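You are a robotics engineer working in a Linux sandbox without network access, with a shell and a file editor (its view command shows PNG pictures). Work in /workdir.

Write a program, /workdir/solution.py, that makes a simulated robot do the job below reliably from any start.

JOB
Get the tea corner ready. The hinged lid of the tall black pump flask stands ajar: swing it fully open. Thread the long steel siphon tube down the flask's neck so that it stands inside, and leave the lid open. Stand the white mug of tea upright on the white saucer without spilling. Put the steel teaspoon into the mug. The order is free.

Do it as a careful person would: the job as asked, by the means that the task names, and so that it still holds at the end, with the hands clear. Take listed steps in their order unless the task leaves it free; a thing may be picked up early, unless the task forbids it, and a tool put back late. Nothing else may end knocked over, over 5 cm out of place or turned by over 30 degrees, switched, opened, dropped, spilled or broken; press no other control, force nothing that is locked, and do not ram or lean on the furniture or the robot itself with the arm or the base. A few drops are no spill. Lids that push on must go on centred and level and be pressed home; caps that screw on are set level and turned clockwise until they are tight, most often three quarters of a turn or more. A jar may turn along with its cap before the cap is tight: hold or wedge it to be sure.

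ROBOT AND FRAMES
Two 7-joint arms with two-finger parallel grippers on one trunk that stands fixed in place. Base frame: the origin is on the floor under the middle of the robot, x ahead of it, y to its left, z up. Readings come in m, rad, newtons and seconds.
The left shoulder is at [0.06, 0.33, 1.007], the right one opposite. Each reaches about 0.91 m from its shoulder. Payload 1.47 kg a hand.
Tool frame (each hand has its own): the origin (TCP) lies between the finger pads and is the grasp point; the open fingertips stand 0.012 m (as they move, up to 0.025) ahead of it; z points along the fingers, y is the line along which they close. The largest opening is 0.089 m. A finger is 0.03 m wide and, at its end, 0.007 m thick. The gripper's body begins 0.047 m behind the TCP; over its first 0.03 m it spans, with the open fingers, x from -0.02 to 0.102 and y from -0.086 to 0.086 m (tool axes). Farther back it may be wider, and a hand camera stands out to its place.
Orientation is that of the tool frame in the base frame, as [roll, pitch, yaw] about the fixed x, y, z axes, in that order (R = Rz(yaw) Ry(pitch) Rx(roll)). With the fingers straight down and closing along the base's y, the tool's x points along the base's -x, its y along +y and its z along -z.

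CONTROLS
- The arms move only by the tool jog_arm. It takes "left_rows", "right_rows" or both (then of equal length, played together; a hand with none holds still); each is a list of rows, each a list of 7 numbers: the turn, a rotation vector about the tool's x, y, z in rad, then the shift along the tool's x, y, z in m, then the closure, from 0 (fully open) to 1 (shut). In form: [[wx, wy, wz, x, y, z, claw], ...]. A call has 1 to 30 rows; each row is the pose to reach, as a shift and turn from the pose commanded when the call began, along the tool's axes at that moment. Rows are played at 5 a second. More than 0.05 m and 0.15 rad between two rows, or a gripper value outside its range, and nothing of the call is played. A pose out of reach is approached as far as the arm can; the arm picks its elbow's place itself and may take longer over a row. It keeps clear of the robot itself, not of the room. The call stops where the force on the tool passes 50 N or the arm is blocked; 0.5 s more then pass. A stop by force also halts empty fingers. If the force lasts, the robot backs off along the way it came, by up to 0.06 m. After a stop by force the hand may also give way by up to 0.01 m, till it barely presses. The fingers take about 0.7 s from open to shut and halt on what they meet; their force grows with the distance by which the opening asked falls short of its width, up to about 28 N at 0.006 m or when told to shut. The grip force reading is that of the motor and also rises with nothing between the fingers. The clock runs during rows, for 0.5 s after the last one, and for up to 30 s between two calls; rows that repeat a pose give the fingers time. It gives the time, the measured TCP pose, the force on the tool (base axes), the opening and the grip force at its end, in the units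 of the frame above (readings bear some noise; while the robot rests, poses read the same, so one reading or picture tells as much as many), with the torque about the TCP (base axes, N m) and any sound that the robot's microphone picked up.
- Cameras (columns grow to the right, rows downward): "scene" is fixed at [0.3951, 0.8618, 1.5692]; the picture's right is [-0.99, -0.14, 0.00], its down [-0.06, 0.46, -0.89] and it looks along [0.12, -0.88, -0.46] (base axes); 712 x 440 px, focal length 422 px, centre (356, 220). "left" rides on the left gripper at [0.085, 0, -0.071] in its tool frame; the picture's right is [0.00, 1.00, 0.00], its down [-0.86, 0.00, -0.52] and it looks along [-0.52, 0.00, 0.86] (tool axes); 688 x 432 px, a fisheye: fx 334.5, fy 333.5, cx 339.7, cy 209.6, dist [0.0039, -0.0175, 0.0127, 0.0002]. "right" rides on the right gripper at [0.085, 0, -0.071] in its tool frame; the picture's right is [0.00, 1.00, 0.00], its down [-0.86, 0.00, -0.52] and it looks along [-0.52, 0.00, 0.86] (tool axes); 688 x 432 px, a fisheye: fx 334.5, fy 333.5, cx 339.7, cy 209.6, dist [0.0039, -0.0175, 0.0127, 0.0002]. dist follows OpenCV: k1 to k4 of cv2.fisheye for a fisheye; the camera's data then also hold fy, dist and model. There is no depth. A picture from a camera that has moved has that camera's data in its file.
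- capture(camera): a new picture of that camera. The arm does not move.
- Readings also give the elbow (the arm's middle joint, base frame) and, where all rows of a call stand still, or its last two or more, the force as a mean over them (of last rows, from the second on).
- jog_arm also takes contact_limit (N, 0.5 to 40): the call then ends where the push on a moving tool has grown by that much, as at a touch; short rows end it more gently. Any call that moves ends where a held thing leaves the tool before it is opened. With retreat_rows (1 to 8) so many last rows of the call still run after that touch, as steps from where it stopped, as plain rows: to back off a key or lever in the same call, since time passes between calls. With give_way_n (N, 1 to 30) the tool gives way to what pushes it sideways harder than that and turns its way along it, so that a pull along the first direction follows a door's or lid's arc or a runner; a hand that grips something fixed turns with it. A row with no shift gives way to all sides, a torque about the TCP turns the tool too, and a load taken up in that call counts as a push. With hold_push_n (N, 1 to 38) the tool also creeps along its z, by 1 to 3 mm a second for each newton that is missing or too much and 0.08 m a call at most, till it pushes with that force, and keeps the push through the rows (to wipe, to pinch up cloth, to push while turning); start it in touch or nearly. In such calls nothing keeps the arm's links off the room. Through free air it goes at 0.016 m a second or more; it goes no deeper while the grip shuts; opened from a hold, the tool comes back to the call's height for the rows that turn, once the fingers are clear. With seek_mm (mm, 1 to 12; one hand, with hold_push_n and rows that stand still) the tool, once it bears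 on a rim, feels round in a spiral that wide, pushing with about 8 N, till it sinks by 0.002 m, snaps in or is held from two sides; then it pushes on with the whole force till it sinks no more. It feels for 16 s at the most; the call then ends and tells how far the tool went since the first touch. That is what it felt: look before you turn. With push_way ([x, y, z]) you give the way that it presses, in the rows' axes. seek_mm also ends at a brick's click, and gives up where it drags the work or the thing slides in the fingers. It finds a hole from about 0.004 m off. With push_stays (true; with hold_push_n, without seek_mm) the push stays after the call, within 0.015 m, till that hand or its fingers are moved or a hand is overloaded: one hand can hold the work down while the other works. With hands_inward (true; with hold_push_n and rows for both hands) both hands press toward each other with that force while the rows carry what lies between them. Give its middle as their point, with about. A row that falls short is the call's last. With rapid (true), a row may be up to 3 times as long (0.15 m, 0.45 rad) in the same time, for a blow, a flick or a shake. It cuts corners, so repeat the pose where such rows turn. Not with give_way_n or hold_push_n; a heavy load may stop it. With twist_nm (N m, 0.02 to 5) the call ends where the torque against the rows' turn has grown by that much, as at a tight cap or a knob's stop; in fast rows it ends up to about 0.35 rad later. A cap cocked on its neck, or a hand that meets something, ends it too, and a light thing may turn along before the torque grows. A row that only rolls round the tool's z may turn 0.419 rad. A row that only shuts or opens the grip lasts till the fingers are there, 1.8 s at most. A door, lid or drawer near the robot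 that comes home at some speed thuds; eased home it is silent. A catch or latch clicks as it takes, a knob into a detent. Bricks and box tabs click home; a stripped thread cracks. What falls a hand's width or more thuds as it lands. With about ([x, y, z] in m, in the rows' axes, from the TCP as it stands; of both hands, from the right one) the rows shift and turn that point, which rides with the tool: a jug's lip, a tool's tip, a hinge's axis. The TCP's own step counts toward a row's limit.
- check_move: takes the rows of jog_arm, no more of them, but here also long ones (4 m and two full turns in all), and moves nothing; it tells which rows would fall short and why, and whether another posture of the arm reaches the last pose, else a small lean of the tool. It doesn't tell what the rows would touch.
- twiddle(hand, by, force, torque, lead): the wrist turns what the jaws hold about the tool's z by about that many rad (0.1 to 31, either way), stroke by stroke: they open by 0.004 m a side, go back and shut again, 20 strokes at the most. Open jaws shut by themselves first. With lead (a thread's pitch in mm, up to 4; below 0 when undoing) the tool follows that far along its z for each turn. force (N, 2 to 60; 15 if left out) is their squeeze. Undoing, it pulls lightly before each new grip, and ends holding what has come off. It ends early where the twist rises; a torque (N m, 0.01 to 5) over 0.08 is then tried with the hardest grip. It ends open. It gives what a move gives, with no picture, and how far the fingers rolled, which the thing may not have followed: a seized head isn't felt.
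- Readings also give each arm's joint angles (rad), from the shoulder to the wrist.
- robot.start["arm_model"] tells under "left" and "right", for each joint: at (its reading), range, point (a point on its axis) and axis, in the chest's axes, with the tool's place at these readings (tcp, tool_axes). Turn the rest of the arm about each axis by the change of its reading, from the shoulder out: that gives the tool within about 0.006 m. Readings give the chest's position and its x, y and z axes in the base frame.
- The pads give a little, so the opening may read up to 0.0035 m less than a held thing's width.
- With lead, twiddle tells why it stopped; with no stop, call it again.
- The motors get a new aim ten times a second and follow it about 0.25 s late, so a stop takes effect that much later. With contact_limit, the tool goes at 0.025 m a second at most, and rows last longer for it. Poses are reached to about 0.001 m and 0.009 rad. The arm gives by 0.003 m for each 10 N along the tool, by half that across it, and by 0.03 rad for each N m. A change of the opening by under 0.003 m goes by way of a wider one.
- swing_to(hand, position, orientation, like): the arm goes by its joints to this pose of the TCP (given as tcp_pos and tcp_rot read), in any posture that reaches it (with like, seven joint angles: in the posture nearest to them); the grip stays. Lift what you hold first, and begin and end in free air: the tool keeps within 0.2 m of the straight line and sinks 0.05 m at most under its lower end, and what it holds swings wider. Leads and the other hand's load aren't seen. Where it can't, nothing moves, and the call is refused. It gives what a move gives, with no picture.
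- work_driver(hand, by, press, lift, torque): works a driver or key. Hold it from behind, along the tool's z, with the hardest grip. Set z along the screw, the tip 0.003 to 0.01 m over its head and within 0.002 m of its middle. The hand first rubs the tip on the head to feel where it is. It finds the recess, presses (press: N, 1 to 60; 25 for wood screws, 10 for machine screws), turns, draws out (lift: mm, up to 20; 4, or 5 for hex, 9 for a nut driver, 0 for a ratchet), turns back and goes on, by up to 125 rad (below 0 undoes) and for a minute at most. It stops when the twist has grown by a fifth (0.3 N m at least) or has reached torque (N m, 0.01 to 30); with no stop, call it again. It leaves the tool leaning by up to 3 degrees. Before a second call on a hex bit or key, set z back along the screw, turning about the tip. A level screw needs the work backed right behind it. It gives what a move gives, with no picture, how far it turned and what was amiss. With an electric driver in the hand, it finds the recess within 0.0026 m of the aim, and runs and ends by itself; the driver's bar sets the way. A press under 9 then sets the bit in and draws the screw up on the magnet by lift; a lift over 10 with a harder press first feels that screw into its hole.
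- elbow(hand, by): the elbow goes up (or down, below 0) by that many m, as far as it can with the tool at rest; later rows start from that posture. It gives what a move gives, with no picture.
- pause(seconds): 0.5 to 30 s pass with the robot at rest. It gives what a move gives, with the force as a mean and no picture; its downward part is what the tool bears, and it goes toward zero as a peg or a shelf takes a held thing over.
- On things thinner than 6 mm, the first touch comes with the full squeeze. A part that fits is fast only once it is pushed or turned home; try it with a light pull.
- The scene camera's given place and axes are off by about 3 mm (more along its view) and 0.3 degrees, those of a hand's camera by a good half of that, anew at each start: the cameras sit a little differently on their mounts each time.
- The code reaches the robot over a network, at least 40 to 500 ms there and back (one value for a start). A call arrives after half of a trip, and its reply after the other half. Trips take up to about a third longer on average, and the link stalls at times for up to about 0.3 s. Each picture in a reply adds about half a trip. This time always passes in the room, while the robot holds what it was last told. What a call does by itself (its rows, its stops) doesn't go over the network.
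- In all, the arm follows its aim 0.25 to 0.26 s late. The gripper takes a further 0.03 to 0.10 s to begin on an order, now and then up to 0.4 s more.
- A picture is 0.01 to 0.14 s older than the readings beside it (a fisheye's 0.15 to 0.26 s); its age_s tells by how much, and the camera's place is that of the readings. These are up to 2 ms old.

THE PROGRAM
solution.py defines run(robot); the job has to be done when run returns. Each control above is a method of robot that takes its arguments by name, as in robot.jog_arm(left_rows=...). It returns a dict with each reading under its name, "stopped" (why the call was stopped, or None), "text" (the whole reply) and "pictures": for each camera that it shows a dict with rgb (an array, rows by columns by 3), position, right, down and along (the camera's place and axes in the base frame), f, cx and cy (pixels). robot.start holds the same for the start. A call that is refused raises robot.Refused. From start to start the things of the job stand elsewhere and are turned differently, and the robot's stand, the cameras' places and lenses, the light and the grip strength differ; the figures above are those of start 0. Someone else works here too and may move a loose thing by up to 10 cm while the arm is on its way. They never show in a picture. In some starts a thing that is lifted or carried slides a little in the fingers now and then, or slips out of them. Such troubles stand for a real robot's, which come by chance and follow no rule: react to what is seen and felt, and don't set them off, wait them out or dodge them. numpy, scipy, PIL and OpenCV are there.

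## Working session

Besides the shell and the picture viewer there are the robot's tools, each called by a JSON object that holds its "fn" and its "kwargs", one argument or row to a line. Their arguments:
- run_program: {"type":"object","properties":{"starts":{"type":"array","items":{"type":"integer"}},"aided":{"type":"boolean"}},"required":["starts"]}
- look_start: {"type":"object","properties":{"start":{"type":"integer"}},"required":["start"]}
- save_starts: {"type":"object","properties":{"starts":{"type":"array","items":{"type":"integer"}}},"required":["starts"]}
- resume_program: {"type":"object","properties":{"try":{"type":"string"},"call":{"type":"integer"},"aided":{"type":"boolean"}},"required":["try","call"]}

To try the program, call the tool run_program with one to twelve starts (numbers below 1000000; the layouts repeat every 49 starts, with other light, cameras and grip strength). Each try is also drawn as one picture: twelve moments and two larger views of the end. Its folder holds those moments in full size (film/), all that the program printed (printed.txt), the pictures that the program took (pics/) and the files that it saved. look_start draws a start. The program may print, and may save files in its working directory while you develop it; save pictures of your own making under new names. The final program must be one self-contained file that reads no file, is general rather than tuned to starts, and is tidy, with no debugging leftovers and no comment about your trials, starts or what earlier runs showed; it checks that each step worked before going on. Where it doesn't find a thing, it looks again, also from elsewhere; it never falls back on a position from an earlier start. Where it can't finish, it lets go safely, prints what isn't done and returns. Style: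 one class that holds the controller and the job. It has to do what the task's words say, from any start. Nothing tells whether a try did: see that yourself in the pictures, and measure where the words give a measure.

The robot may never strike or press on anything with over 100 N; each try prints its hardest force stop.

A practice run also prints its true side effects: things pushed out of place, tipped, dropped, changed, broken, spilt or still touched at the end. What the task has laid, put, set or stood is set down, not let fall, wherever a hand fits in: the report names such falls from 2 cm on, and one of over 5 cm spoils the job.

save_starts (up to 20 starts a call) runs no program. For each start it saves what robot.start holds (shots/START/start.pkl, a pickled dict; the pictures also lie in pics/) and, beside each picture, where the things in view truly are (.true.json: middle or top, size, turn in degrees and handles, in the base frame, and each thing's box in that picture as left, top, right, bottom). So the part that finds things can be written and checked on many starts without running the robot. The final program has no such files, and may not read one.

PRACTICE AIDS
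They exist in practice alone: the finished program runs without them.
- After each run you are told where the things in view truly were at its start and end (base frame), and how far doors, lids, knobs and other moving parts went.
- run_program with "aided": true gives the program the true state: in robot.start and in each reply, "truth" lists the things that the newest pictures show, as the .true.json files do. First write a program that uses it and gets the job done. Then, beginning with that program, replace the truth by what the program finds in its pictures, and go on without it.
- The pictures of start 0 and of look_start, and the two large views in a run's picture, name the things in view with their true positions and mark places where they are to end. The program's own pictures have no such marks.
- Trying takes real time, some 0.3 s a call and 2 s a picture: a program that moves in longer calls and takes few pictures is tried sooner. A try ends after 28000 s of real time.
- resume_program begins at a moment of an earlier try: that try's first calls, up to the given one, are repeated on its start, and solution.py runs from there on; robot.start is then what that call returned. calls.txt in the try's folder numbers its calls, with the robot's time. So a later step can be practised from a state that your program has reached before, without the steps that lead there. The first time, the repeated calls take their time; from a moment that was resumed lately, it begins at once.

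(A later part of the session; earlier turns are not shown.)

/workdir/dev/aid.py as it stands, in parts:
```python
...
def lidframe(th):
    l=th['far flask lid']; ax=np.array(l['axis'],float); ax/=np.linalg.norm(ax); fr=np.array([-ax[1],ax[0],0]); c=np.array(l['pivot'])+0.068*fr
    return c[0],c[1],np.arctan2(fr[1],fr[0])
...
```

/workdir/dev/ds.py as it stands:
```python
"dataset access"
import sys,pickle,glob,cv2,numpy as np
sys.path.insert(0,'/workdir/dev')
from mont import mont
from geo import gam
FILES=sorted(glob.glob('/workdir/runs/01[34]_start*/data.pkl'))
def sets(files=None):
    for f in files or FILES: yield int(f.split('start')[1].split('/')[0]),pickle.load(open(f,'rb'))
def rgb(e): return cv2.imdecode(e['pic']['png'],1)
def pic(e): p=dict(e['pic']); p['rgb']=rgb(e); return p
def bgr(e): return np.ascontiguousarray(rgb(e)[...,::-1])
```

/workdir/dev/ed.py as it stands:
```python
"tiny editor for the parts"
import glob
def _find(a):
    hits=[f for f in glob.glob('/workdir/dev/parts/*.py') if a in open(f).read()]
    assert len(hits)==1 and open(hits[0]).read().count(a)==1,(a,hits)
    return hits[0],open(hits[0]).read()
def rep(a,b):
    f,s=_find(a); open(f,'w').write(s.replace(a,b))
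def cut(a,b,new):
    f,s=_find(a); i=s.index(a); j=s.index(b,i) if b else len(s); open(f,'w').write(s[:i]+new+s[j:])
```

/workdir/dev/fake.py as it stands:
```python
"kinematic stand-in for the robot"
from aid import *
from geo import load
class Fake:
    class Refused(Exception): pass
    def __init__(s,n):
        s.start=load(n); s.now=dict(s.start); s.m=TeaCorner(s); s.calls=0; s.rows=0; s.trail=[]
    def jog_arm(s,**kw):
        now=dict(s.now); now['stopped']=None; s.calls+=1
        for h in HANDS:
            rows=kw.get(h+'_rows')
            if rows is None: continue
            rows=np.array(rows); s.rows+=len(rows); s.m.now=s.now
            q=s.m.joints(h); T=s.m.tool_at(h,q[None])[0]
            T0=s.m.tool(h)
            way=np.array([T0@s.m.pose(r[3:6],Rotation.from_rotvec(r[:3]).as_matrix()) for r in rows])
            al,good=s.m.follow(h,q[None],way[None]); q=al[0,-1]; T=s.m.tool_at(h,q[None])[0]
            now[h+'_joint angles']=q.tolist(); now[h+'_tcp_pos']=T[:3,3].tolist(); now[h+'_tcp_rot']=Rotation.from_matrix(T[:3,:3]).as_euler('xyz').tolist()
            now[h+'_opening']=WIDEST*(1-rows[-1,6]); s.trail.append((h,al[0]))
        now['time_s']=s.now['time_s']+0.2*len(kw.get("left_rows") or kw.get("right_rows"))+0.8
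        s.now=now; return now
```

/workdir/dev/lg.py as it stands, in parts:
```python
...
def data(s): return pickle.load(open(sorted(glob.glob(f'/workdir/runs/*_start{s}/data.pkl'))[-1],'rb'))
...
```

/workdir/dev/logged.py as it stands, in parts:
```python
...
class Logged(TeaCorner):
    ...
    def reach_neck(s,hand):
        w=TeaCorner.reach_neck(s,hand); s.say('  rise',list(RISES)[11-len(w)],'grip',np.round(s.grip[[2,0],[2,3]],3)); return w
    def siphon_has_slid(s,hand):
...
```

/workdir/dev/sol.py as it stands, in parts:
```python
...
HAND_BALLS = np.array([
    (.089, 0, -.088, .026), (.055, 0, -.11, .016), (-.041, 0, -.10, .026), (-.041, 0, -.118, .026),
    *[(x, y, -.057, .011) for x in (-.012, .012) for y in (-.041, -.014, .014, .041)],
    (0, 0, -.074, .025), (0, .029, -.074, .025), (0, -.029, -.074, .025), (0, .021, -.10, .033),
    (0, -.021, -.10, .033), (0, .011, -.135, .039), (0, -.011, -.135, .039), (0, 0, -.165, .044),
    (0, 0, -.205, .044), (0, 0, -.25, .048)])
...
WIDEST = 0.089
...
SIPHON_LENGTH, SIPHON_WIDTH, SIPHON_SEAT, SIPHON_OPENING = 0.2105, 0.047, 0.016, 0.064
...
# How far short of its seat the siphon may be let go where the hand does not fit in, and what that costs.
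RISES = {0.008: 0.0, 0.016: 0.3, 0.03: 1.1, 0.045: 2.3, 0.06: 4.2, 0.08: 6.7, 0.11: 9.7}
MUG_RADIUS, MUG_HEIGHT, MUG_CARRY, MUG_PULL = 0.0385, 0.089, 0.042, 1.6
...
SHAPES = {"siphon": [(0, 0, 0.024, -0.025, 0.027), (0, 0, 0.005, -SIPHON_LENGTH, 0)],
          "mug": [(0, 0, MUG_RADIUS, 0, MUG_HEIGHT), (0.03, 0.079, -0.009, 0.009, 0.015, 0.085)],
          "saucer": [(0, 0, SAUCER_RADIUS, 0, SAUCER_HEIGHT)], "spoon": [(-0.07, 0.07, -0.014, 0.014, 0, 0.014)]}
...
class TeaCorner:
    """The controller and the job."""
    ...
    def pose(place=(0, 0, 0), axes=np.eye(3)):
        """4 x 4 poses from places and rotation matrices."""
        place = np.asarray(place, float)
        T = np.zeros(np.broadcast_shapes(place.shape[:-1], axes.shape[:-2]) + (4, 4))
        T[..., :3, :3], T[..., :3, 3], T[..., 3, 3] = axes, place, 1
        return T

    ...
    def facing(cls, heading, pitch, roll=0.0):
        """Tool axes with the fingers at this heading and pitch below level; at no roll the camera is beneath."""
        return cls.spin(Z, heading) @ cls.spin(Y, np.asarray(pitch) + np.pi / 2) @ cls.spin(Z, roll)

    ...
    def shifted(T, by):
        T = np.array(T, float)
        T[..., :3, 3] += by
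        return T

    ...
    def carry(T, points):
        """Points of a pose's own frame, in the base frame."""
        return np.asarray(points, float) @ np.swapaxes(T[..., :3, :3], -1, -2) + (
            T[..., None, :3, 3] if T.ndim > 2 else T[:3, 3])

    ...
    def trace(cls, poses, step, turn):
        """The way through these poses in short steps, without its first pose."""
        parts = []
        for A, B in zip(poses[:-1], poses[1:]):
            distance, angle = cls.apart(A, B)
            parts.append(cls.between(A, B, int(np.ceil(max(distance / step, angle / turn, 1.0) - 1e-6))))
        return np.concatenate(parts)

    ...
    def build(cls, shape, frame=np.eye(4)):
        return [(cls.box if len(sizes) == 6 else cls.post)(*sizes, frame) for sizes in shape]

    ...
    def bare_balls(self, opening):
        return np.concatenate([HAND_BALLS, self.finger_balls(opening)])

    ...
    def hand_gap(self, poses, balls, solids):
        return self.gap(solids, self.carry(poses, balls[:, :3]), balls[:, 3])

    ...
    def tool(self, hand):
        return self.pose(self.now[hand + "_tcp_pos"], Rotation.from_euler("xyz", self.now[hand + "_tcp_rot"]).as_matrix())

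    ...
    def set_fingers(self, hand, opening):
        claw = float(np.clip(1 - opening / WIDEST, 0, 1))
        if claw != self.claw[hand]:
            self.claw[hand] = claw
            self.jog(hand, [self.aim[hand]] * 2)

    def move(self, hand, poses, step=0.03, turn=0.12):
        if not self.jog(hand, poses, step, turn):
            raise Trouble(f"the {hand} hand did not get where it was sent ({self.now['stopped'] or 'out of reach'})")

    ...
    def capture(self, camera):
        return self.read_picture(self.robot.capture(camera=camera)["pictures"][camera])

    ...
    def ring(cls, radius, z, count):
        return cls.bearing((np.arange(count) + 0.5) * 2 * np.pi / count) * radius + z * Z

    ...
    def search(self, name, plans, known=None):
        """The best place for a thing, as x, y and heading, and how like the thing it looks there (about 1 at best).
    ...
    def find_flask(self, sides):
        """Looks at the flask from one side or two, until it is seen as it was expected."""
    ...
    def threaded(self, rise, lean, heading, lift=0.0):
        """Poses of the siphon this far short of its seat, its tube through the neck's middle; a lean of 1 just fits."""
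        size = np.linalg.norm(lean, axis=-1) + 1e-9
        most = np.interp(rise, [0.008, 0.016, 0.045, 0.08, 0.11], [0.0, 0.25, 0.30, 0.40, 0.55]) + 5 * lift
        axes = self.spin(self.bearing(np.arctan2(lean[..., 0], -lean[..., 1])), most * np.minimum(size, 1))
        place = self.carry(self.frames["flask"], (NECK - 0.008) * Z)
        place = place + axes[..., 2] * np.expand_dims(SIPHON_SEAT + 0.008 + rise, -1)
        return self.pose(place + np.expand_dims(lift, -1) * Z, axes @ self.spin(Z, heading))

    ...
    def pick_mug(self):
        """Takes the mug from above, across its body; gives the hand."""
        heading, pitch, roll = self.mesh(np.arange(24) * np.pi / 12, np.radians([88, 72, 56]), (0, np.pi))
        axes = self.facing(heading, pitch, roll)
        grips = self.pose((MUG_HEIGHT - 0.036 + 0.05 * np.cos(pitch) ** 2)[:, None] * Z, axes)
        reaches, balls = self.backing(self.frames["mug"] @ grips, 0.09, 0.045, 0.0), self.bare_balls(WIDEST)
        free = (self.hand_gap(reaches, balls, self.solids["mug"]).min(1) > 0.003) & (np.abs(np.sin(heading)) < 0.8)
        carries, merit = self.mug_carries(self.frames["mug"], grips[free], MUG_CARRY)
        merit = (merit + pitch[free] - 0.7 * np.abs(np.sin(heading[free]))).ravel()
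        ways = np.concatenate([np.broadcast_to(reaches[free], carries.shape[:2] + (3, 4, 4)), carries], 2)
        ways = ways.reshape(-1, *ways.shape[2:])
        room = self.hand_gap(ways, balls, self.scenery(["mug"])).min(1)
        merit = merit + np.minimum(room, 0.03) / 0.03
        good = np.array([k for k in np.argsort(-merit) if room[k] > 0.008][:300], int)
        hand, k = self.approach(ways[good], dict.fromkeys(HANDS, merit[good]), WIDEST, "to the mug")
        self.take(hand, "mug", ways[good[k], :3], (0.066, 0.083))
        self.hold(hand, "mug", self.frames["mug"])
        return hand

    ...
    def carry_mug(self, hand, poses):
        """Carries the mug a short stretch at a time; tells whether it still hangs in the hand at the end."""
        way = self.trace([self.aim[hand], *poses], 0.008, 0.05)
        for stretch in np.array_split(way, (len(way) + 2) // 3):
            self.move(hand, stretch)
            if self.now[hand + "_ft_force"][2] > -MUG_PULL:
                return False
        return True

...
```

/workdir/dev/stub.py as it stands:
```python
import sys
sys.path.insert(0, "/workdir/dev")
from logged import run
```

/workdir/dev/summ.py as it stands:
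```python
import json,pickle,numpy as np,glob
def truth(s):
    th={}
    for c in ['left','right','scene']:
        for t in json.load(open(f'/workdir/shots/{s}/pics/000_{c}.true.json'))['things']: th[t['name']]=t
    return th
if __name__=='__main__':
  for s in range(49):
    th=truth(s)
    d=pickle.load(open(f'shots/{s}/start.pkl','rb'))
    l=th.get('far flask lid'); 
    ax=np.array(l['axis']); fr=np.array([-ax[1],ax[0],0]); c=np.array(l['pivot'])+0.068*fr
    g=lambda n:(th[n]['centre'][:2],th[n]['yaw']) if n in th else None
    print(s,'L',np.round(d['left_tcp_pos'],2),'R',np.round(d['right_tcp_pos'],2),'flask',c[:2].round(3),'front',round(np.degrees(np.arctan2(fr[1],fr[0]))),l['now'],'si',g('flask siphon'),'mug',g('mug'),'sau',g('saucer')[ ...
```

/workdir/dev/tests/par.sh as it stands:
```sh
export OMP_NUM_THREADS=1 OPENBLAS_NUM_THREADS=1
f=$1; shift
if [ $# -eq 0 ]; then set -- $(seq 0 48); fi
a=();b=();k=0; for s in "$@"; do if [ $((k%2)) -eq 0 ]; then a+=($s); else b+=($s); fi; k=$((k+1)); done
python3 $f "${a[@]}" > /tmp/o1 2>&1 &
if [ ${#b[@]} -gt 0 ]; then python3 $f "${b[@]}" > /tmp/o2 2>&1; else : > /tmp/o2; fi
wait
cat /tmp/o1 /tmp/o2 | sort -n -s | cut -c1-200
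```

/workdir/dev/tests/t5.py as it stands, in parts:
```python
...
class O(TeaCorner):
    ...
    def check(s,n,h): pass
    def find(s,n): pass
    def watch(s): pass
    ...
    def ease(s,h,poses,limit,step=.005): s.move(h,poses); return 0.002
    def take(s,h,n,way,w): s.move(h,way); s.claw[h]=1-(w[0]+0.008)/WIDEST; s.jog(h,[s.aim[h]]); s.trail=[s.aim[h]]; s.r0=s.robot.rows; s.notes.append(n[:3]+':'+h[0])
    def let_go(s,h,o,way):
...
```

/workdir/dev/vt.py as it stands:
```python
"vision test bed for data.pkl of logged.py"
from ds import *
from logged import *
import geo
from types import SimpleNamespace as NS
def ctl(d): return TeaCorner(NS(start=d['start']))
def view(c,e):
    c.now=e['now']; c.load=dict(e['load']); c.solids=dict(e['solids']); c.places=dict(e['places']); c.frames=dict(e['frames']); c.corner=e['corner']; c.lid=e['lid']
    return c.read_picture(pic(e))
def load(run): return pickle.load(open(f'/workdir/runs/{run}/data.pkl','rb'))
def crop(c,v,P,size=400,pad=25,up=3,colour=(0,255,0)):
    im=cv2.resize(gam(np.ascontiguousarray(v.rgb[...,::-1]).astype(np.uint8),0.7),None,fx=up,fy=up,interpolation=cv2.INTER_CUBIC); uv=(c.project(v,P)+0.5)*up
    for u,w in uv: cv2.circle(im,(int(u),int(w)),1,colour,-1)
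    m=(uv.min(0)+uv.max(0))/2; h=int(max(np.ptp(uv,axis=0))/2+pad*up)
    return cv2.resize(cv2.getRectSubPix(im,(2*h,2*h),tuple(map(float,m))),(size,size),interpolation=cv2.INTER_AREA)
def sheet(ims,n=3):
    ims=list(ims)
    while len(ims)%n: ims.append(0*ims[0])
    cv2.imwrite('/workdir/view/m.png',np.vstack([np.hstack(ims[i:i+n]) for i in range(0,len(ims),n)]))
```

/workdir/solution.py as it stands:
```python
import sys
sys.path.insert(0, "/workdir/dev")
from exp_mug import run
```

```bash
cd /workdir; cp dev/stub.py solution.py; cat > /tmp/seat.py <<'E'
from vt import *
import glob,re
np.set_printoptions(precision=0,suppress=True,linewidth=200); R=[]
for f in sorted(glob.glob('/workdir/runs/0*/data.pkl')):
    run=f.split('/')[-2]
    if run<'016': continue
    d=pickle.load(open(f,'rb')); L=d['log']; c=ctl(d)
    if not d['data'][-1]['th']: continue
    for k,(n,kw,r) in enumerate(L):
        h='left' if 'left_rows' in kw else 'right'
        if k and kw[h+'_rows'][-1][6]<1 and L[k-1][1].get(h+'_rows',[[0]*7])[-1][6]==1 and 0.038<L[k-1][2][h+'_opening']<0.052 and 1.25>r[h+'_tcp_pos'][2]>1.15:
            q=L[k-1][2]; t=[t for t in q.get('truth') or [] if t['name']=='flask siphon']
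            e=[e for e in d['data'] if e['now']['time_s']<q['time_s']][-1]; fl=np.array(lidframe(e['th'])[:2])
            fin=[t for _,_,u in L[k:] for t in u.get('truth') or [] if t['name']=='flask siphon'][-1]
            c.now=q; T=c.tool(h); ld=c.carry(T,e['load'][h][:,:3]); 
            R.append((round(1000*(t[0]['centre'][2]-1.074)) if t else -1,run[9:],np.round(1000*(e['frames']['flask'][:2,3]-fl)).astype(int),t and t[0]['tilt'],'->',round(1000*(fin['centre'][2]-1.074)),fin['tilt']))
for r in sorted(R,key=lambda r:r[0]): print(*r,end=' | ')
E
dev/py /tmp/seat.py; grep -h rise runs/017_start1000/log.txt runs/017_start1000/printed.txt
```

```text
1 356 [-1  2] 2 -> 0 3 | 2 359 [0 2] 5 -> 0 3 | 2 363 [2 2] 4 -> 0 3 | 5 368 [ 1 -1] 1 -> 0 0 | 5 356 [0 1] 1 -> 0 3 | 8 352 [ 3 -1] 0 -> 0 1 | 9 205 [ 2 -2] 3 -> 0 1 | 9 365 [0 1] 3 -> 0 3 | 9 365 [ 4 -1] 1 -> 7 11 | 10 369 [ 1 -1] 1 -> 0 2 | 12 360 [ 0 -1] 0 -> 0 1 | 13 354 [ 0 -3] 14 -> 0 2 | 14 343 [1 2] 1 -> 0 2 | 16 373 [0 5] 14 -> 0 1 | 19 355 [ 1 -3] 4 -> 0 2 | 19 358 [0 1] 10 -> 0 3 | 19 375 [-2 -3] 6 -> 0 3 | 19 376 [ 1 -1] 5 -> 0 3 | 22 67 [4 2] 13 -> 0 2 | 29 344 [ 3 -3] 15 -> 0 3 | 31 361 [0 2] 7 -> 0 2 | 32 351 [4 3] 7 -> 0 1 | 33 372 [ 1 -1] 16 -> 0 2 | 34 349 [ 2 -1] 11 -> 0 3 | 40 346 [2 2] 8 -> 0 3 | 42 366 [0 0] 17 -> 0 2 | 43 2 [ 1 -2] 14 -> 0 1 | 43 347 [ 1 -2] 6 -> 0 2 | 45 367 [0 1] 8 -> 0 2 | 45 371 [1 2] 19 -> 0 3 | 46 357 [2 0] 17 -> 0 1 | 46 374 [1 1] 10 -> 0 3 | 47 374 [1 2] 2 -> 0 2 | 47 377 [ 2 -1] 8 -> 0 3 | 48 370 [ 0 -3] 4 -> 0 2 | 52 348 [1 1] 16 -> 0 3 | 57 373 [ 1 -1] 19 -> 0 3 | 59 146 [3 5] 20 -> 0 1 | 59 44 [3 0] 21 -> 0 1 | 62 402 [0 1] 9 -> 0 1 | 80 364 [2 0] 23 -> 0 3 | grep: runs/017_start1000/log.txt: No such file or directory
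```

```bash
cd /workdir; cat > /tmp/favg.py <<'E'
from vt import *
import glob,re
np.set_printoptions(precision=1,suppress=True,linewidth=200); A=[]
for f in sorted(glob.glob('/workdir/runs/0*/data.pkl')):
    run=f.split('/')[-2]
    if run<'018': continue
    d=pickle.load(open(f,'rb'))
    if not d['data'][-1]['th']: continue
    seq=[]
    for l in open(f.replace('data.pkl','log.txt')):
        if 'hold' in l and 'siphon' in l: break
        m=re.search(r'#(\d+) find_flask.* flask (\d) \[(\S+) (\S+) ',l)
        if m: t=1000*np.array(lidframe(d['data'][int(m[1])]['th'])[:2]); seq.append((t,t+[float(m[3]),float(m[4])]))
    t=seq[-1][0]; out=[np.linalg.norm(seq[-1][1]-t),np.linalg.norm(seq[-2][1]-t)]
    for w in (.3,.5):
        e=seq[0][1]
        for _,r in seq[1:]: e=r+w*(e-r)*(np.linalg.norm(e-r)<8)
        out.append(np.linalg.norm(e-t))
    A.append(out+list(seq[-1][1]-t)+[np.linalg.norm(seq[0][0]-t)])
A=np.array(A); print(len(A),np.sqrt((A[:,:4]**2).mean(0)),A[:,:4].max(0),A[:,4:6].mean(0)); print(np.sort(A[:,0])[-8:],np.sort(A[:,3])[-8:],np.sort(A[:,6])[-20:])
E
dev/py /tmp/favg.py
```

```text
38 [2.4 3.2 2.3 2.3] [5.  6.4 5.1 4.9] [ 0.6 -0.1]
[3.1 3.2 3.2 3.4 4.1 4.1 4.9 5. ] [2.8 2.9 3.2 3.4 4.  4.2 4.6 4.9] [0.  0.  0.  0.  0.  0.  0.  0.1 0.5 0.5 0.6 0.6 0.6 1.  1.  1.  1.1 2.7 2.8 2.8]
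```

```bash
cd /workdir; sed -n 76,83p runs/024_start365/calls.txt | cut -c1-150; cat > dev/exp_seat.py <<'E'
"release heights and offsets over the neck (aided, resumed just before the release)"
from aid import *
def run(robot):
    now=robot.start; h='right'; c=TeaCorner.__new__(TeaCorner); c.now=now; c.robot=robot; c.aim={h:c.tool(h)}; c.claw={h:1.}; c.load={h:[]}; c.resting={}
    def state():
        t=[t for t in robot.capture(camera=h)['truth'] if t['name']=='flask siphon'][0]; return t
    P=c.aim[h]; t=state(); print(t['centre'],t['tilt'],P[:3,3],P[:3,2])
    dz=0
    for up in (0.008,0.008,0,0.008,0,0.016,0,0.008):
        c.move(h,[c.shifted(P,(dz+up)*Z)],step=.004); t0=state()
        c.set_fingers(h,SIPHON_WIDTH+.008); robot.pause(seconds=1.0); t=state()
        print('up',up,t0['centre'],t0['tilt'],'->',t['centre'],t['tilt'])
        # take it again where it stands, and bring it back to the same offset
        seated=t['centre'][2]<1.077
        side=np.array([-0.006,0.001,0])*seated
        c.move(h,[c.shifted(P,side)],step=.004); c.set_fingers(h,0); t=state(); dz=1.0825-t['centre'][2]
        c.move(h,[c.shifted(P,side+(dz+0.004)*Z),c.shifted(P,(dz+0.004)*Z)],step=.004)
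E
sed 's/from logged/from exp_seat/' dev/stub.py > solution.py
```

```text
76 217.7 s jog_arm
77 217.8 s capture
78 224.1 s jog_arm
79 230.4 s jog_arm
80 231.6 s jog_arm
81 234.3 s jog_arm
82 234.4 s capture
83 239.2 s jog_arm
```

{"fn": "resume_program", "kwargs": {
  "try": "024_start365",
  "call": 79,
  "aided": true
}}

```text
start 365: the program ran to its end; ended at 297 s after 73 calls; force stops 0; side effects: siphon is still touched; picture: runs/026_start365/film.png
truly, at the start (base frame, m): far flask lid middle [0.621, -0.3, 1.243], turned to 34.3 degrees (shut 0.0, open 95.0); flask siphon middle [0.418, -0.147, 0.915], turned 148.0 degrees; flask top [0.613, -0.298, 0.949], turned -107.0 degrees; mug middle [0.658, 0.214, 0.946], turned -178.0 degrees; saucer middle [0.424, 0.106, 0.911], turned -10.0 degrees; teaspoon middle [0.344, -0.136, 0.907], turned 112.0 degrees; pump flask middle [0.6, -0.294, 1.046], turned -107.0 degrees
truly, at the end (base frame, m): far flask lid middle [0.704, -0.325, 1.263], turned to 95.0 degrees (shut 0.0, open 95.0); flask siphon middle [0.623, -0.303, 1.086], turned 133.0 degrees; flask top [0.613, -0.298, 0.949], turned -107.0 degrees; mug middle [0.658, 0.214, 0.946], turned -178.0 degrees; saucer middle [0.424, 0.106, 0.911], turned -10.0 degrees; teaspoon middle [0.344, -0.136, 0.907], turned 112.0 degrees; far flask pump middle [0.723, -0.331, 1.243], slid to -0.0 (shut 0.0, open 0.022); pump flask middle [0.6, -0.294, 1.046], turned -107.0 degrees; bottle cap middle [0.676, 0.014, 1.187], turned -140.0 degrees; bottle cap middle [0.823, -0.017, 1.187], turned -65.0 degrees; water bottle middle [0.676, 0.014, 1.045], turned -140.0 degrees; water bottle middle [0.823, -0.017, 1.045], turned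 -65.0 degrees; bottle cap middle [0.753, 0.088, 1.187], turned -132.0 degrees; water bottle middle [0.753, 0.088, 1.045], turned -132.0 degrees
truly, parts that move: far flask lid turns from 0 (shut) to 95 (open) degrees: 34.3 at the start, 34.3 to 95 on the way, 95 at the end; soap bottle flip cap turns from 0 (shut) to 160 (open) degrees: 152 at the start, 152 to 152 on the way, 152 at the end; tap spout turns from 0 (shut) to 115 (open) degrees: 0 at the start, 0 to 0 on the way, 0 at the end; tap lever turns from 0 (shut) to 45 (open) degrees: -0 at the start, -0 to -0 on the way, -0 at the end; far window handle turns from 0 (shut) to 90 (open) degrees: 0 at the start, 0 to 0 on the way, 0 at the end; far flask pump slides from 0 (shut) to 22 (open) mm: -0 at the start, -0 to -0 on the way, -0 at the end
[0.615, -0.298, 1.079] 2 [ 0.609 -0.296  1.181] [ 0.673 -0.23  -0.703]
up 0.008 [0.615, -0.298, 1.087] 2 -> [0.619, -0.3, 1.074] 3
up 0.008 [0.623, -0.303, 1.088] 3 -> [0.629, -0.304, 1.081] 11
up 0 [0.63, -0.303, 1.083] 11 -> [0.63, -0.304, 1.081] 11
up 0.008 [0.63, -0.304, 1.091] 11 -> [0.619, -0.298, 1.074] 3
up 0 [0.625, -0.303, 1.083] 3 -> [0.63, -0.306, 1.081] 11
up 0.016 [0.63, -0.306, 1.098] 11 -> [0.61, -0.292, 1.074] 3
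up 0 [0.616, -0.3, 1.083] 1 -> [0.611, -0.297, 1.074] 1
up 0.008 [0.617, -0.3, 1.085] 1 -> [0.617, -0.298, 1.074] 2
```

```bash
cd /workdir; cp dev/stub.py solution.py; cat > /tmp/ck.py <<'E'
from vt import *
ims=[]
for run in ('024_start365','024_start370','024_start356'):
    d=load(run); c=ctl(d); E=d['data']; k=[i for i,e in enumerate(E) if 'neck_is_covered' in e['tag']][-1]
    for i in (k-3,k-1,k):
        v=view(c,E[i]); neck=c.carry(c.frames['flask'],NECK*Z); ims.append(crop(c,v,neck+c.ring(.05,0.02,4),size=300,pad=8))
sheet(ims,3)
E
dev/py /tmp/ck.py
```

```text
(no output)
```

View /workdir/view/m.png

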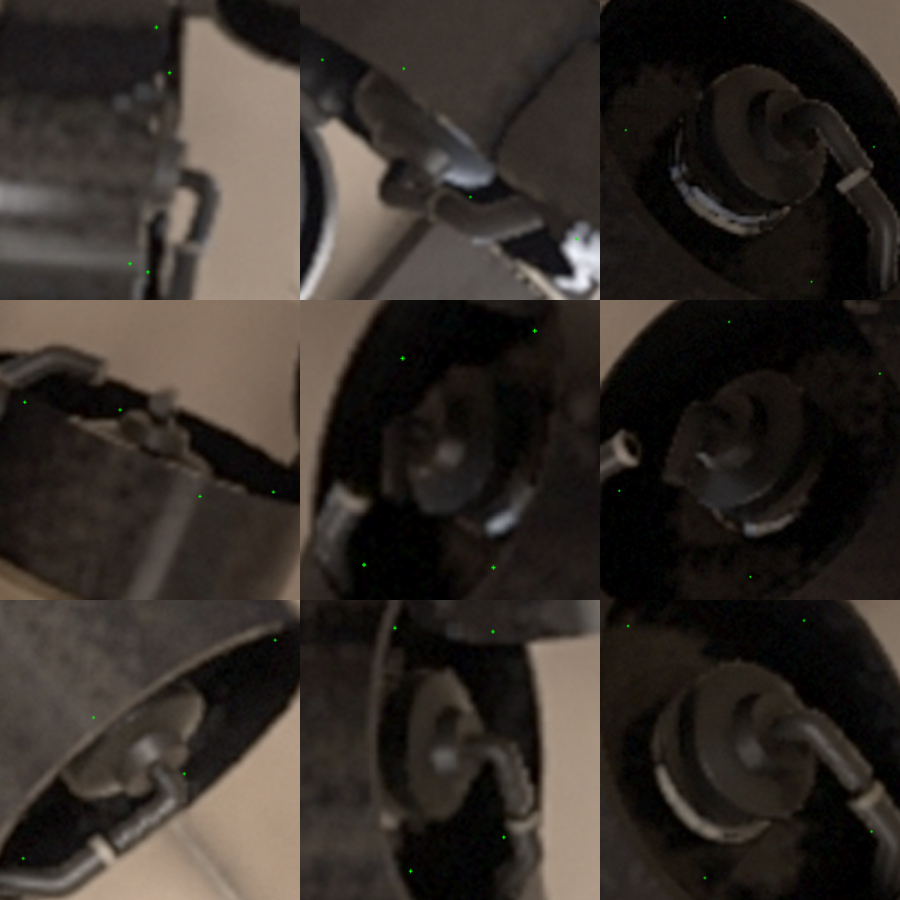

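```bash
cd /workdir; cat > /tmp/e3.py <<'E'
from ed import *
rep('''RISES = {0.008: 0.0, 0.016: 0.3, 0.03: 1.1, 0.045: 2.3, 0.06: 4.2, 0.08: 6.7, 0.11: 9.7}''','''RISES = {0.016: 0.0, 0.03: 0.8, 0.045: 2.0, 0.06: 3.9, 0.08: 6.4, 0.11: 9.4}''')
rep('''np.interp(rise, [0.008, 0.016, 0.045, 0.08, 0.11], [0.0, 0.25, 0.30, 0.40, 0.55])''','''np.interp(rise, [0.016, 0.045, 0.08, 0.11], [0.25, 0.30, 0.40, 0.55])''')
rep('''np.radians([88, 72, 56]), (0, np.pi))''','''np.radians([88, 76, 66, 56]), (0, np.pi))''')
rep('''MUG_HEIGHT - 0.036 + 0.05 * np.cos(pitch) ** 2''','''MUG_HEIGHT - 0.037 + 0.032 * np.cos(pitch) ** 2''')
rep('''merit = (merit + pitch[free] - 0.7''','''merit = (merit - 4 * np.cos(pitch[free]) ** 2 - 0.7''')
rep('''(self.hand_gap(reaches, balls, self.solids["mug"]).min(1) > 0.003)''','''(self.hand_gap(reaches, balls, self.solids["mug"]).min(1) > 0.002)''')
rep('''        way = self.trace([self.aim[hand], *poses], 0.008, 0.05)
        for stretch in np.array_split(way, (len(way) + 2) // 3):''','''        way = self.trace([self.aim[hand], *poses], 0.011, 0.07)
        for stretch in np.array_split(way, (len(way) + 2) // 3):''')
E
dev/py /tmp/e3.py; python3 dev/build.py; sed -i 's/\[11-len(w)\]/[10-len(w)]/' dev/logged.py dev/tests/*.py
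cat > /tmp/mh.py <<'E'
from fake import *
c=TeaCorner(Fake(0)); mug=c.build(SHAPES['mug']); b=c.bare_balls(WIDEST)
for p in (88,76,66,56):
    print(p,'h %.4f'%(.052+.032*np.cos(np.radians(p))**2),[[round(1000*float(c.hand_gap(c.pose((.052+.032*np.cos(np.radians(p))**2-d)*Z,c.facing(0.,np.radians(p),roll))[None],HAND_BALLS,mug)[0]),1) for d in (0,.003)] for roll in (0,np.pi)])
E
dev/py /tmp/mh.py; sed -i 's/def find(s,n): pass/def find(s,n,k=1): pass/' dev/tests/t5.py; sed -i "s/s.notes.append(n\[:3\]+':'+h\[0\])/s.notes.append(n[:3]+':'+h[0]+'%.0f'%np.degrees(np.arcsin(-s.aim[h][2,2])))/" dev/tests/t5.py;  bash /tmp/par.sh dev/tests/t5.py | awk '{print $1,$2,$3}' | sed 's/spo:.*//' | tr '\n' ' '
```

```text
88 h 0.0520 [[8.6, 5.6], [8.6, 5.6]]
76 h 0.0539 [[6.3, 3.3], [6.3, 3.3]]
66 h 0.0573 [[4.5, 1.5], [4.5, 1.5]]
56 h 0.0620 [[3.7, 0.9], [3.7, 0.9]]
0 mug:l76  /workdir/dev/tests/t5.py:11: RuntimeWarning: invalid def take(s,h,n,way,w): s.move(h,way); 1 mug:l88  2 mug:l76  3 mug:l88  4 mug:l88  5 mug:l88  6 mug:l88  7 mug:l88  8 mug:l76  9 mug:r88  10 mug:l88  11 mug:l88  12 mug:l88  13 mug:l88  14 mug:l76  15 mug:l76  16 mug:l76  17 mug:l88  18 mug:l88  19 mug:l76  20 mug:l88  21 mug:l88  22 mug:l76  23 mug:l88  24 mug:l88  25 mug:l88  26 mug:l88  27 mug:l88  28 mug:l88  29 mug:l88  30 mug:l76  31 mug:l76  32 mug:l88  33 mug:l88  34 mug:l88  35 mug:l88  36 mug:l88  37 mug:l88  38 mug:l88  39 mug:l88  40 mug:l88  41 mug:l88  42 mug:l88  43 mug:l88  44 mug:l88  45 mug:l88  46 mug:l88  47 mug:l88  48 mug:l88  
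```

{"fn": "run_program", "kwargs": {
  "starts": [378,379,380,381,382,383,384],
  "aided": true
}}

```text
start 378: the program ran to its end; ended at 313 s after 134 calls; force stops 0; side effects: none; picture: runs/027_start378/film.png
truly, at the start (base frame, m): far flask lid middle [0.747, -0.327, 1.243], turned to 34.3 degrees (shut 0.0, open 95.0); flask siphon middle [0.468, -0.147, 0.915], turned 148.0 degrees; flask top [0.741, -0.332, 0.949], turned -53.0 degrees; mug middle [0.651, 0.167, 0.945], turned -159.0 degrees; saucer middle [0.424, 0.162, 0.911], turned -62.0 degrees; teaspoon middle [0.587, -0.007, 0.907], turned 77.0 degrees; pump flask middle [0.73, -0.34, 1.046], turned -53.0 degrees
truly, at the end (base frame, m): far flask lid middle [0.817, -0.275, 1.263], turned to 95.0 degrees (shut 0.0, open 95.0); flask siphon middle [0.736, -0.328, 1.074], turned -139.0 degrees; mug middle [0.403, 0.155, 0.952], turned -159.0 degrees; saucer middle [0.424, 0.162, 0.911], turned -62.0 degrees; teaspoon middle [0.435, 0.141, 0.978], turned 120.0 degrees
truly, parts that move: far flask lid turns from 0 (shut) to 95 (open) degrees: 34.3 at the start, 34.3 to 95 on the way, 95 at the end; soap bottle flip cap turns from 0 (shut) to 160 (open) degrees: 152 at the start, 152 to 152 on the way, 152 at the end; tap spout turns from 0 (shut) to 115 (open) degrees: 0 at the start, 0 to 0 on the way, 0 at the end; far flask pump slides from 0 (shut) to 22 (open) mm: -0 at the start, -0 to -0 on the way, -0 at the end; far window handle turns from 0 (shut) to 90 (open) degrees: 0 at the start, 0 to 0 on the way, 0 at the end; tap lever turns from 0 (shut) to 45 (open) degrees: -0 at the start, -0 to -0 on the way, -0 at the end
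The tea corner is ready.

start 379: the program ran to its end; ended at 394 s after 177 calls; force stops 0; side effects: none; picture: runs/027_start379/film.png
truly, at the start (base frame, m): far flask lid middle [0.728, -0.267, 1.243], turned to 34.3 degrees (shut 0.0, open 95.0); flask siphon middle [0.418, -0.147, 0.915], turned 148.0 degrees; mug middle [0.607, 0.156, 0.945], turned 161.0 degrees; saucer middle [0.399, 0.16, 0.911], turned 93.0 degrees; teaspoon middle [0.528, -0.146, 0.907], turned -84.0 degrees; pump flask middle [0.743, -0.252, 1.046], turned 135.0 degrees
truly, at the end (base frame, m): far flask lid middle [0.667, -0.328, 1.263], turned to 95.0 degrees (shut 0.0, open 95.0); flask siphon middle [0.739, -0.266, 1.074], turned 127.0 degrees; mug middle [0.379, 0.166, 0.952], turned 161.0 degrees; saucer middle [0.399, 0.16, 0.911], turned 93.0 degrees; teaspoon middle [0.412, 0.142, 0.977], turned 137.0 degrees
truly, parts that move: far flask lid turns from 0 (shut) to 95 (open) degrees: 34.3 at the start, 34.3 to 95 on the way, 95 at the end; soap bottle flip cap turns from 0 (shut) to 160 (open) degrees: 152 at the start, 152 to 152 on the way, 152 at the end; tap spout turns from 0 (shut) to 115 (open) degrees: 0 at the start, 0 to 0 on the way, 0 at the end; tap lever turns from 0 (shut) to 45 (open) degrees: -0 at the start, -0 to -0 on the way, -0 at the end; far window handle turns from 0 (shut) to 90 (open) degrees: 0 at the start, 0 to 0 on the way, 0 at the end; far flask pump slides from 0 (shut) to 22 (open) mm: -0 at the start, -0 to -0 on the way, -0 at the end
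Trouble: the siphon slipped out of the fingers.
Trouble: the spoon slipped out of the fingers.
The tea corner is ready.

start 380: the program ran to its end; ended at 315 s after 139 calls; force stops 0; side effects: none; picture: runs/027_start380/film.png
truly, at the start (base frame, m): far flask lid middle [0.659, -0.182, 1.243], turned to 34.3 degrees (shut 0.0, open 95.0); flask siphon middle [0.368, -0.097, 0.915], turned 148.0 degrees; mug middle [0.55, 0.209, 0.945], turned 90.0 degrees; saucer middle [0.338, 0.202, 0.911], turned -28.0 degrees; teaspoon middle [0.263, 0.002, 0.907], turned 97.0 degrees; far flask pump middle [0.632, -0.185, 1.251], slid to -0.0 (shut 0.0, open 0.022); pump flask middle [0.68, -0.179, 1.046], turned 97.0 degrees; bottle cap middle [0.626, 0.064, 1.187], turned -140.0 degrees; soap bottle flip cap middle [0.705, 0.204, 1.106], turned to 152.0 degrees (shut 0.0, open 160.0); bottle cap middle [0.703, 0.138, 1.187], turned -132.0 degrees; tap spout middle [0.701, 0.546, 1.162], turned to 0.0 degrees (shut 0.0, open 115.0); water bottle middle [0.626, 0.064, 1.045], turned -140.0 degrees
truly, at the end (base frame, m): far flask lid middle [0.573, -0.193, 1.263], turned to 95.0 degrees (shut 0.0, open 95.0); flask siphon middle [0.664, -0.178, 1.074], turned 34.0 degrees; mug middle [0.336, 0.22, 0.952], turned 90.0 degrees; saucer middle [0.338, 0.202, 0.911], turned -28.0 degrees; teaspoon middle [0.324, 0.179, 0.978], turned 59.0 degrees
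truly, parts that move: far flask lid turns from 0 (shut) to 95 (open) degrees: 34.3 at the start, 33.8 to 95 on the way, 95 at the end; far flask pump slides from 0 (shut) to 22 (open) mm: -0 at the start, -0 to -0 on the way, -0 at the end; soap bottle flip cap turns from 0 (shut) to 160 (open) degrees: 152 at the start, 152 to 152 on the way, 152 at the end; tap spout turns from 0 (shut) to 115 (open) degrees: 0 at the start, 0 to 0 on the way, 0 at the end; tap lever turns from 0 (shut) to 45 (open) degrees: -0 at the start, -0 to -0 on the way, -0 at the end; far window handle turns from 0 (shut) to 90 (open) degrees: 0 at the start, 0 to 0 on the way, 0 at the end
The tea corner is ready.

start 381: the program ran to its end; ended at 320 s after 144 calls; force stops 0; side effects: none; picture: runs/027_start381/film.png
truly, at the start (base frame, m): far flask lid middle [0.675, -0.239, 1.243], turned to 34.3 degrees (shut 0.0, open 95.0); flask siphon middle [0.518, -0.147, 0.915], turned 148.0 degrees; mug middle [0.667, 0.172, 0.945], turned 69.0 degrees; saucer middle [0.466, 0.144, 0.911], turned -174.0 degrees; teaspoon middle [0.66, -0.002, 0.907], turned -104.0 degrees; pump flask middle [0.673, -0.218, 1.046], turned -174.0 degrees
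truly, at the end (base frame, m): far flask lid middle [0.684, -0.325, 1.263], turned to 95.0 degrees (shut 0.0, open 95.0); flask siphon middle [0.669, -0.235, 1.074], turned 122.0 degrees; mug middle [0.473, 0.158, 0.952], turned 69.0 degrees; saucer middle [0.466, 0.144, 0.911], turned -175.0 degrees; teaspoon middle [0.478, 0.12, 0.977], turned 112.0 degrees
truly, parts that move: far flask lid turns from 0 (shut) to 95 (open) degrees: 34.3 at the start, 34.3 to 95 on the way, 95 at the end; soap bottle flip cap turns from 0 (shut) to 160 (open) degrees: 152 at the start, 152 to 152 on the way, 152 at the end; tap lever turns from 0 (shut) to 45 (open) degrees: -0 at the start, -0 to -0 on the way, -0 at the end; far window handle turns from 0 (shut) to 90 (open) degrees: 0 at the start, 0 to 0 on the way, 0 at the end; far flask pump slides from 0 (shut) to 22 (open) mm: -0 at the start, -0 to -0 on the way, -0 at the end; tap spout turns from 0 (shut) to 115 (open) degrees: 0 at the start, 0 to 0 on the way, 0 at the end
Trouble: the spoon has been moved.
The tea corner is ready.

start 382: the program ran to its end; ended at 316 s after 136 calls; force stops 0; side effects: none; picture: runs/027_start382/film.png
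truly, at the start (base frame, m): far flask lid middle [0.689, -0.244, 1.243], turned to 34.3 degrees (shut 0.0, open 95.0); flask siphon middle [0.468, -0.097, 0.915], turned 148.0 degrees; mug middle [0.65, 0.209, 0.945], turned 90.0 degrees; saucer middle [0.5, 0.192, 0.911], turned -8.0 degrees; teaspoon middle [0.54, 0.07, 0.907], turned 0.0 degrees; pump flask middle [0.694, -0.223, 1.046], turned 166.0 degrees
truly, at the end (base frame, m): far flask lid middle [0.668, -0.328, 1.263], turned to 95.0 degrees (shut 0.0, open 95.0); flask siphon middle [0.69, -0.231, 1.074], turned 110.0 degrees; mug middle [0.498, 0.212, 0.952], turned 90.0 degrees; saucer middle [0.5, 0.192, 0.911], turned -8.0 degrees; teaspoon middle [0.523, 0.202, 0.979], turned -168.0 degrees
truly, parts that move: far flask lid turns from 0 (shut) to 95 (open) degrees: 34.3 at the start, 34.3 to 95 on the way, 95 at the end; soap bottle flip cap turns from 0 (shut) to 160 (open) degrees: 152 at the start, 152 to 152 on the way, 152 at the end; far flask pump slides from 0 (shut) to 22 (open) mm: -0 at the start, -0 to -0 on the way, -0 at the end; tap spout turns from 0 (shut) to 115 (open) degrees: 0 at the start, 0 to 0 on the way, 0 at the end; tap lever turns from 0 (shut) to 45 (open) degrees: -0 at the start, -0 to -0 on the way, -0 at the end; far window handle turns from 0 (shut) to 90 (open) degrees: 0 at the start, 0 to 0 on the way, 0 at the end
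The tea corner is ready.

start 383: the program ran to its end; ended at 324 s after 140 calls; force stops 0; side effects: none; picture: runs/027_start383/film.png
truly, at the start (base frame, m): far flask lid middle [0.565, -0.134, 1.243], turned to 34.3 degrees (shut 0.0, open 95.0); flask siphon middle [0.418, -0.097, 0.915], turned 148.0 degrees; mug middle [0.591, 0.244, 0.945], turned -89.0 degrees; saucer middle [0.408, 0.189, 0.911], turned 6.0 degrees; teaspoon middle [0.564, 0.103, 0.907], turned -86.0 degrees; pump flask middle [0.57, -0.155, 1.046], turned 11.0 degrees; far flask pump middle [0.56, -0.108, 1.251], slid to -0.0 (shut 0.0, open 0.022); bottle cap middle [0.676, 0.064, 1.187], turned -140.0 degrees
truly, at the end (base frame, m): far flask lid middle [0.549, -0.049, 1.263], turned to 95.0 degrees (shut 0.0, open 95.0); flask siphon middle [0.566, -0.143, 1.074], turned -119.0 degrees; mug middle [0.406, 0.177, 0.952], turned -89.0 degrees; saucer middle [0.408, 0.189, 0.911], turned 6.0 degrees; teaspoon middle [0.425, 0.21, 0.978], turned -153.0 degrees
truly, parts that move: far flask lid turns from 0 (shut) to 95 (open) degrees: 34.3 at the start, 34.3 to 95 on the way, 95 at the end; far flask pump slides from 0 (shut) to 22 (open) mm: -0 at the start, -0 to -0 on the way, -0 at the end; soap bottle flip cap turns from 0 (shut) to 160 (open) degrees: 152 at the start, 152 to 152 on the way, 152 at the end; tap spout turns from 0 (shut) to 115 (open) degrees: 0 at the start, 0 to 0 on the way, 0 at the end; far window handle turns from 0 (shut) to 90 (open) degrees: 0 at the start, 0 to 0 on the way, 0 at the end; tap lever turns from 0 (shut) to 45 (open) degrees: -0 at the start, -0 to -0 on the way, -0 at the end
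The tea corner is ready.

start 384: the program ran to its end; ended at 398 s after 146 calls; force stops 0; side effects: none; picture: runs/027_start384/film.png
truly, at the start (base frame, m): far flask lid middle [0.682, -0.183, 1.243], turned to 34.3 degrees (shut 0.0, open 95.0); flask siphon middle [0.468, -0.097, 0.915], turned 148.0 degrees; mug middle [0.664, 0.255, 0.945], turned -10.0 degrees; saucer middle [0.466, 0.234, 0.911], turned 82.0 degrees; teaspoon middle [0.567, 0.035, 0.907], turned 42.0 degrees; pump flask middle [0.672, -0.202, 1.046], turned -29.0 degrees; far flask pump middle [0.695, -0.159, 1.251], slid to -0.0 (shut 0.0, open 0.022)
truly, at the end (base frame, m): far flask lid middle [0.724, -0.108, 1.263], turned to 95.0 degrees (shut 0.0, open 95.0); flask siphon middle [0.679, -0.184, 1.074], turned -123.0 degrees; mug middle [0.489, 0.231, 0.952], turned -10.0 degrees; saucer middle [0.466, 0.234, 0.911], turned 82.0 degrees; teaspoon middle [0.486, 0.216, 0.977], turned 137.0 degrees
truly, parts that move: far flask lid turns from 0 (shut) to 95 (open) degrees: 34.3 at the start, 34.3 to 95 on the way, 95 at the end; far flask pump slides from 0 (shut) to 22 (open) mm: -0 at the start, -0 to -0 on the way, -0 at the end; soap bottle flip cap turns from 0 (shut) to 160 (open) degrees: 152 at the start, 152 to 152 on the way, 152 at the end; far window handle turns from 0 (shut) to 90 (open) degrees: 0 at the start, 0 to 0 on the way, 0 at the end; tap spout turns from 0 (shut) to 115 (open) degrees: 0 at the start, 0 to 0 on the way, 0 at the end; tap lever turns from 0 (shut) to 45 (open) degrees: -0 at the start, -0 to -0 on the way, -0 at the end
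Trouble: the spoon is no longer where it was.
The tea corner is ready.
```

```bash
cd /workdir; cp dev/sol.py dev/old/sol_027.py; for r in runs/027_*; do echo $r; grep -E 'ease|rise|real' $r/log.txt | sed -e 's/<attempt<work//; s/<attempt//; s/  */ /g' | cut -c1-90; done; dev/lg 027_start384 | grep -B6 -A14 'no longer'
```

```text
runs/027_start378
 125 42 rise 0.016 grip [-0.695 -0.003]
 214 84 ease place_mug left short 0.016 [-0.6, 0.1, -3.2]
 313 134 real 671s cpu 76s
runs/027_start379
 171 64 rise 0.045 grip [-0.342 -0.004]
 265 108 ease place_mug left short 0.016 [0.3, -0.1, -3.8]
 302 130 ease take<pick_spoon<place_spoon left short 0.002 [-0.7, -0.1, 1.3]
 334 148 ease take<pick_spoon<place_spoon left short 0.003 [-0.2, 0.0, 1.3]
 394 177 real 863s cpu 109s
runs/027_start380
 140 49 rise 0.06 grip [-0.208 -0.004]
 224 89 ease place_mug left short 0.015 [-0.5, -0.6, -2.2]
 260 111 ease take<pick_spoon<place_spoon left short 0.003 [0.0, -0.4, 0.8]
 315 139 real 709s cpu 81s
runs/027_start381
 109 40 rise 0.016 grip [-0.588 -0.003]
 189 79 ease place_mug left short 0.016 [0.0, 0.4, -2.8]
 320 144 real 694s cpu 90s
runs/027_start382
 133 46 rise 0.03 grip [-0.469 -0.004]
 216 85 ease place_mug left short 0.016 [-0.8, -0.6, -2.8]
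 255 107 ease take<pick_spoon<place_spoon left short 0.002 [-0.3, -0.2, 1.3]
 316 136 real 702s cpu 82s
runs/027_start383
 126 42 rise 0.016 grip [-0.695 -0.003]
 212 81 ease place_mug left short 0.016 [-0.3, 0.0, -2.6]
 324 140 real 697s cpu 81s
runs/027_start384
 139 42 rise 0.016 grip [-0.588 -0.003]
 237 81 ease place_mug left short 0.016 [-0.1, -1.2, -2.6]
 398 146 real 814s cpu 93s
 254 91 #34 find<mug mug 2 [0.9 1.5 0] like 0.94 gap 10.38 
 254 91 == place_mug True
 260 94 #36 find<place_spoon mug 1 [0.4 0.9 1] like 1.10  
 266 97 #38 find<pick_spoon<place_spoon spoon 1 [1.8 2.1 1] like 1.01 gap 0.34 
 279 100 #39 check<take<pick_spoon spoon 1 [3.4 2.3 0] like 0.73 gap 0.31 vis 1.00
 285 102 #40 check<take<pick_spoon spoon 1 [-6.4 -8.5 8] like 0.36 gap 0.01 vis 1.00
 288 103 !! Trouble: the spoon is no longer where it was.
 294 107 #42 find<place_spoon mug 1 [1.6 0.0 1] like 1.05  
 300 110 #44 find<pick_spoon<place_spoon spoon 1 [2.2 0.5 -1] like 0.82 gap 0.11 
 307 112 #45 find<pick_spoon<place_spoon spoon 2 [2.8 0.9 -2] like 0.86 gap 0.37 
 319 115 #46 check<take<pick_spoon spoon 1 [1.9 1.1 -3] like 0.66 gap 0.15 vis 0.94
 325 117 #47 check<take<pick_spoon spoon 1 [1.8 -0.6 -2] like 0.71 gap 0.43 vis 0.94
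 331 119 hold pick_spoon<place_spoon left spoon 0.0087 [0.26 0.5 0.92]
 364 132 #51 find<spoon_is_in mug 1 [-0.1 -0.5 2] like 0.90  
 368 134 #52 tea 0.084
 368 134 == place_spoon True
 372 137 #54 find<mug saucer 1 [0.5 -0.6 0] like 1.26 gap 0.71 
 379 140 #56 find<mug mug 1 [-3.2 1.0 1] like 0.91 gap 0.45 
 386 142 #57 find<mug mug 2 [0.4 0.4 -23] like 0.75  
 386 142 == place_mug True
 392 145 #59 find_flask<lid flask 1 [3.5 -3.2 1 0] lid 95 score 2.24
```

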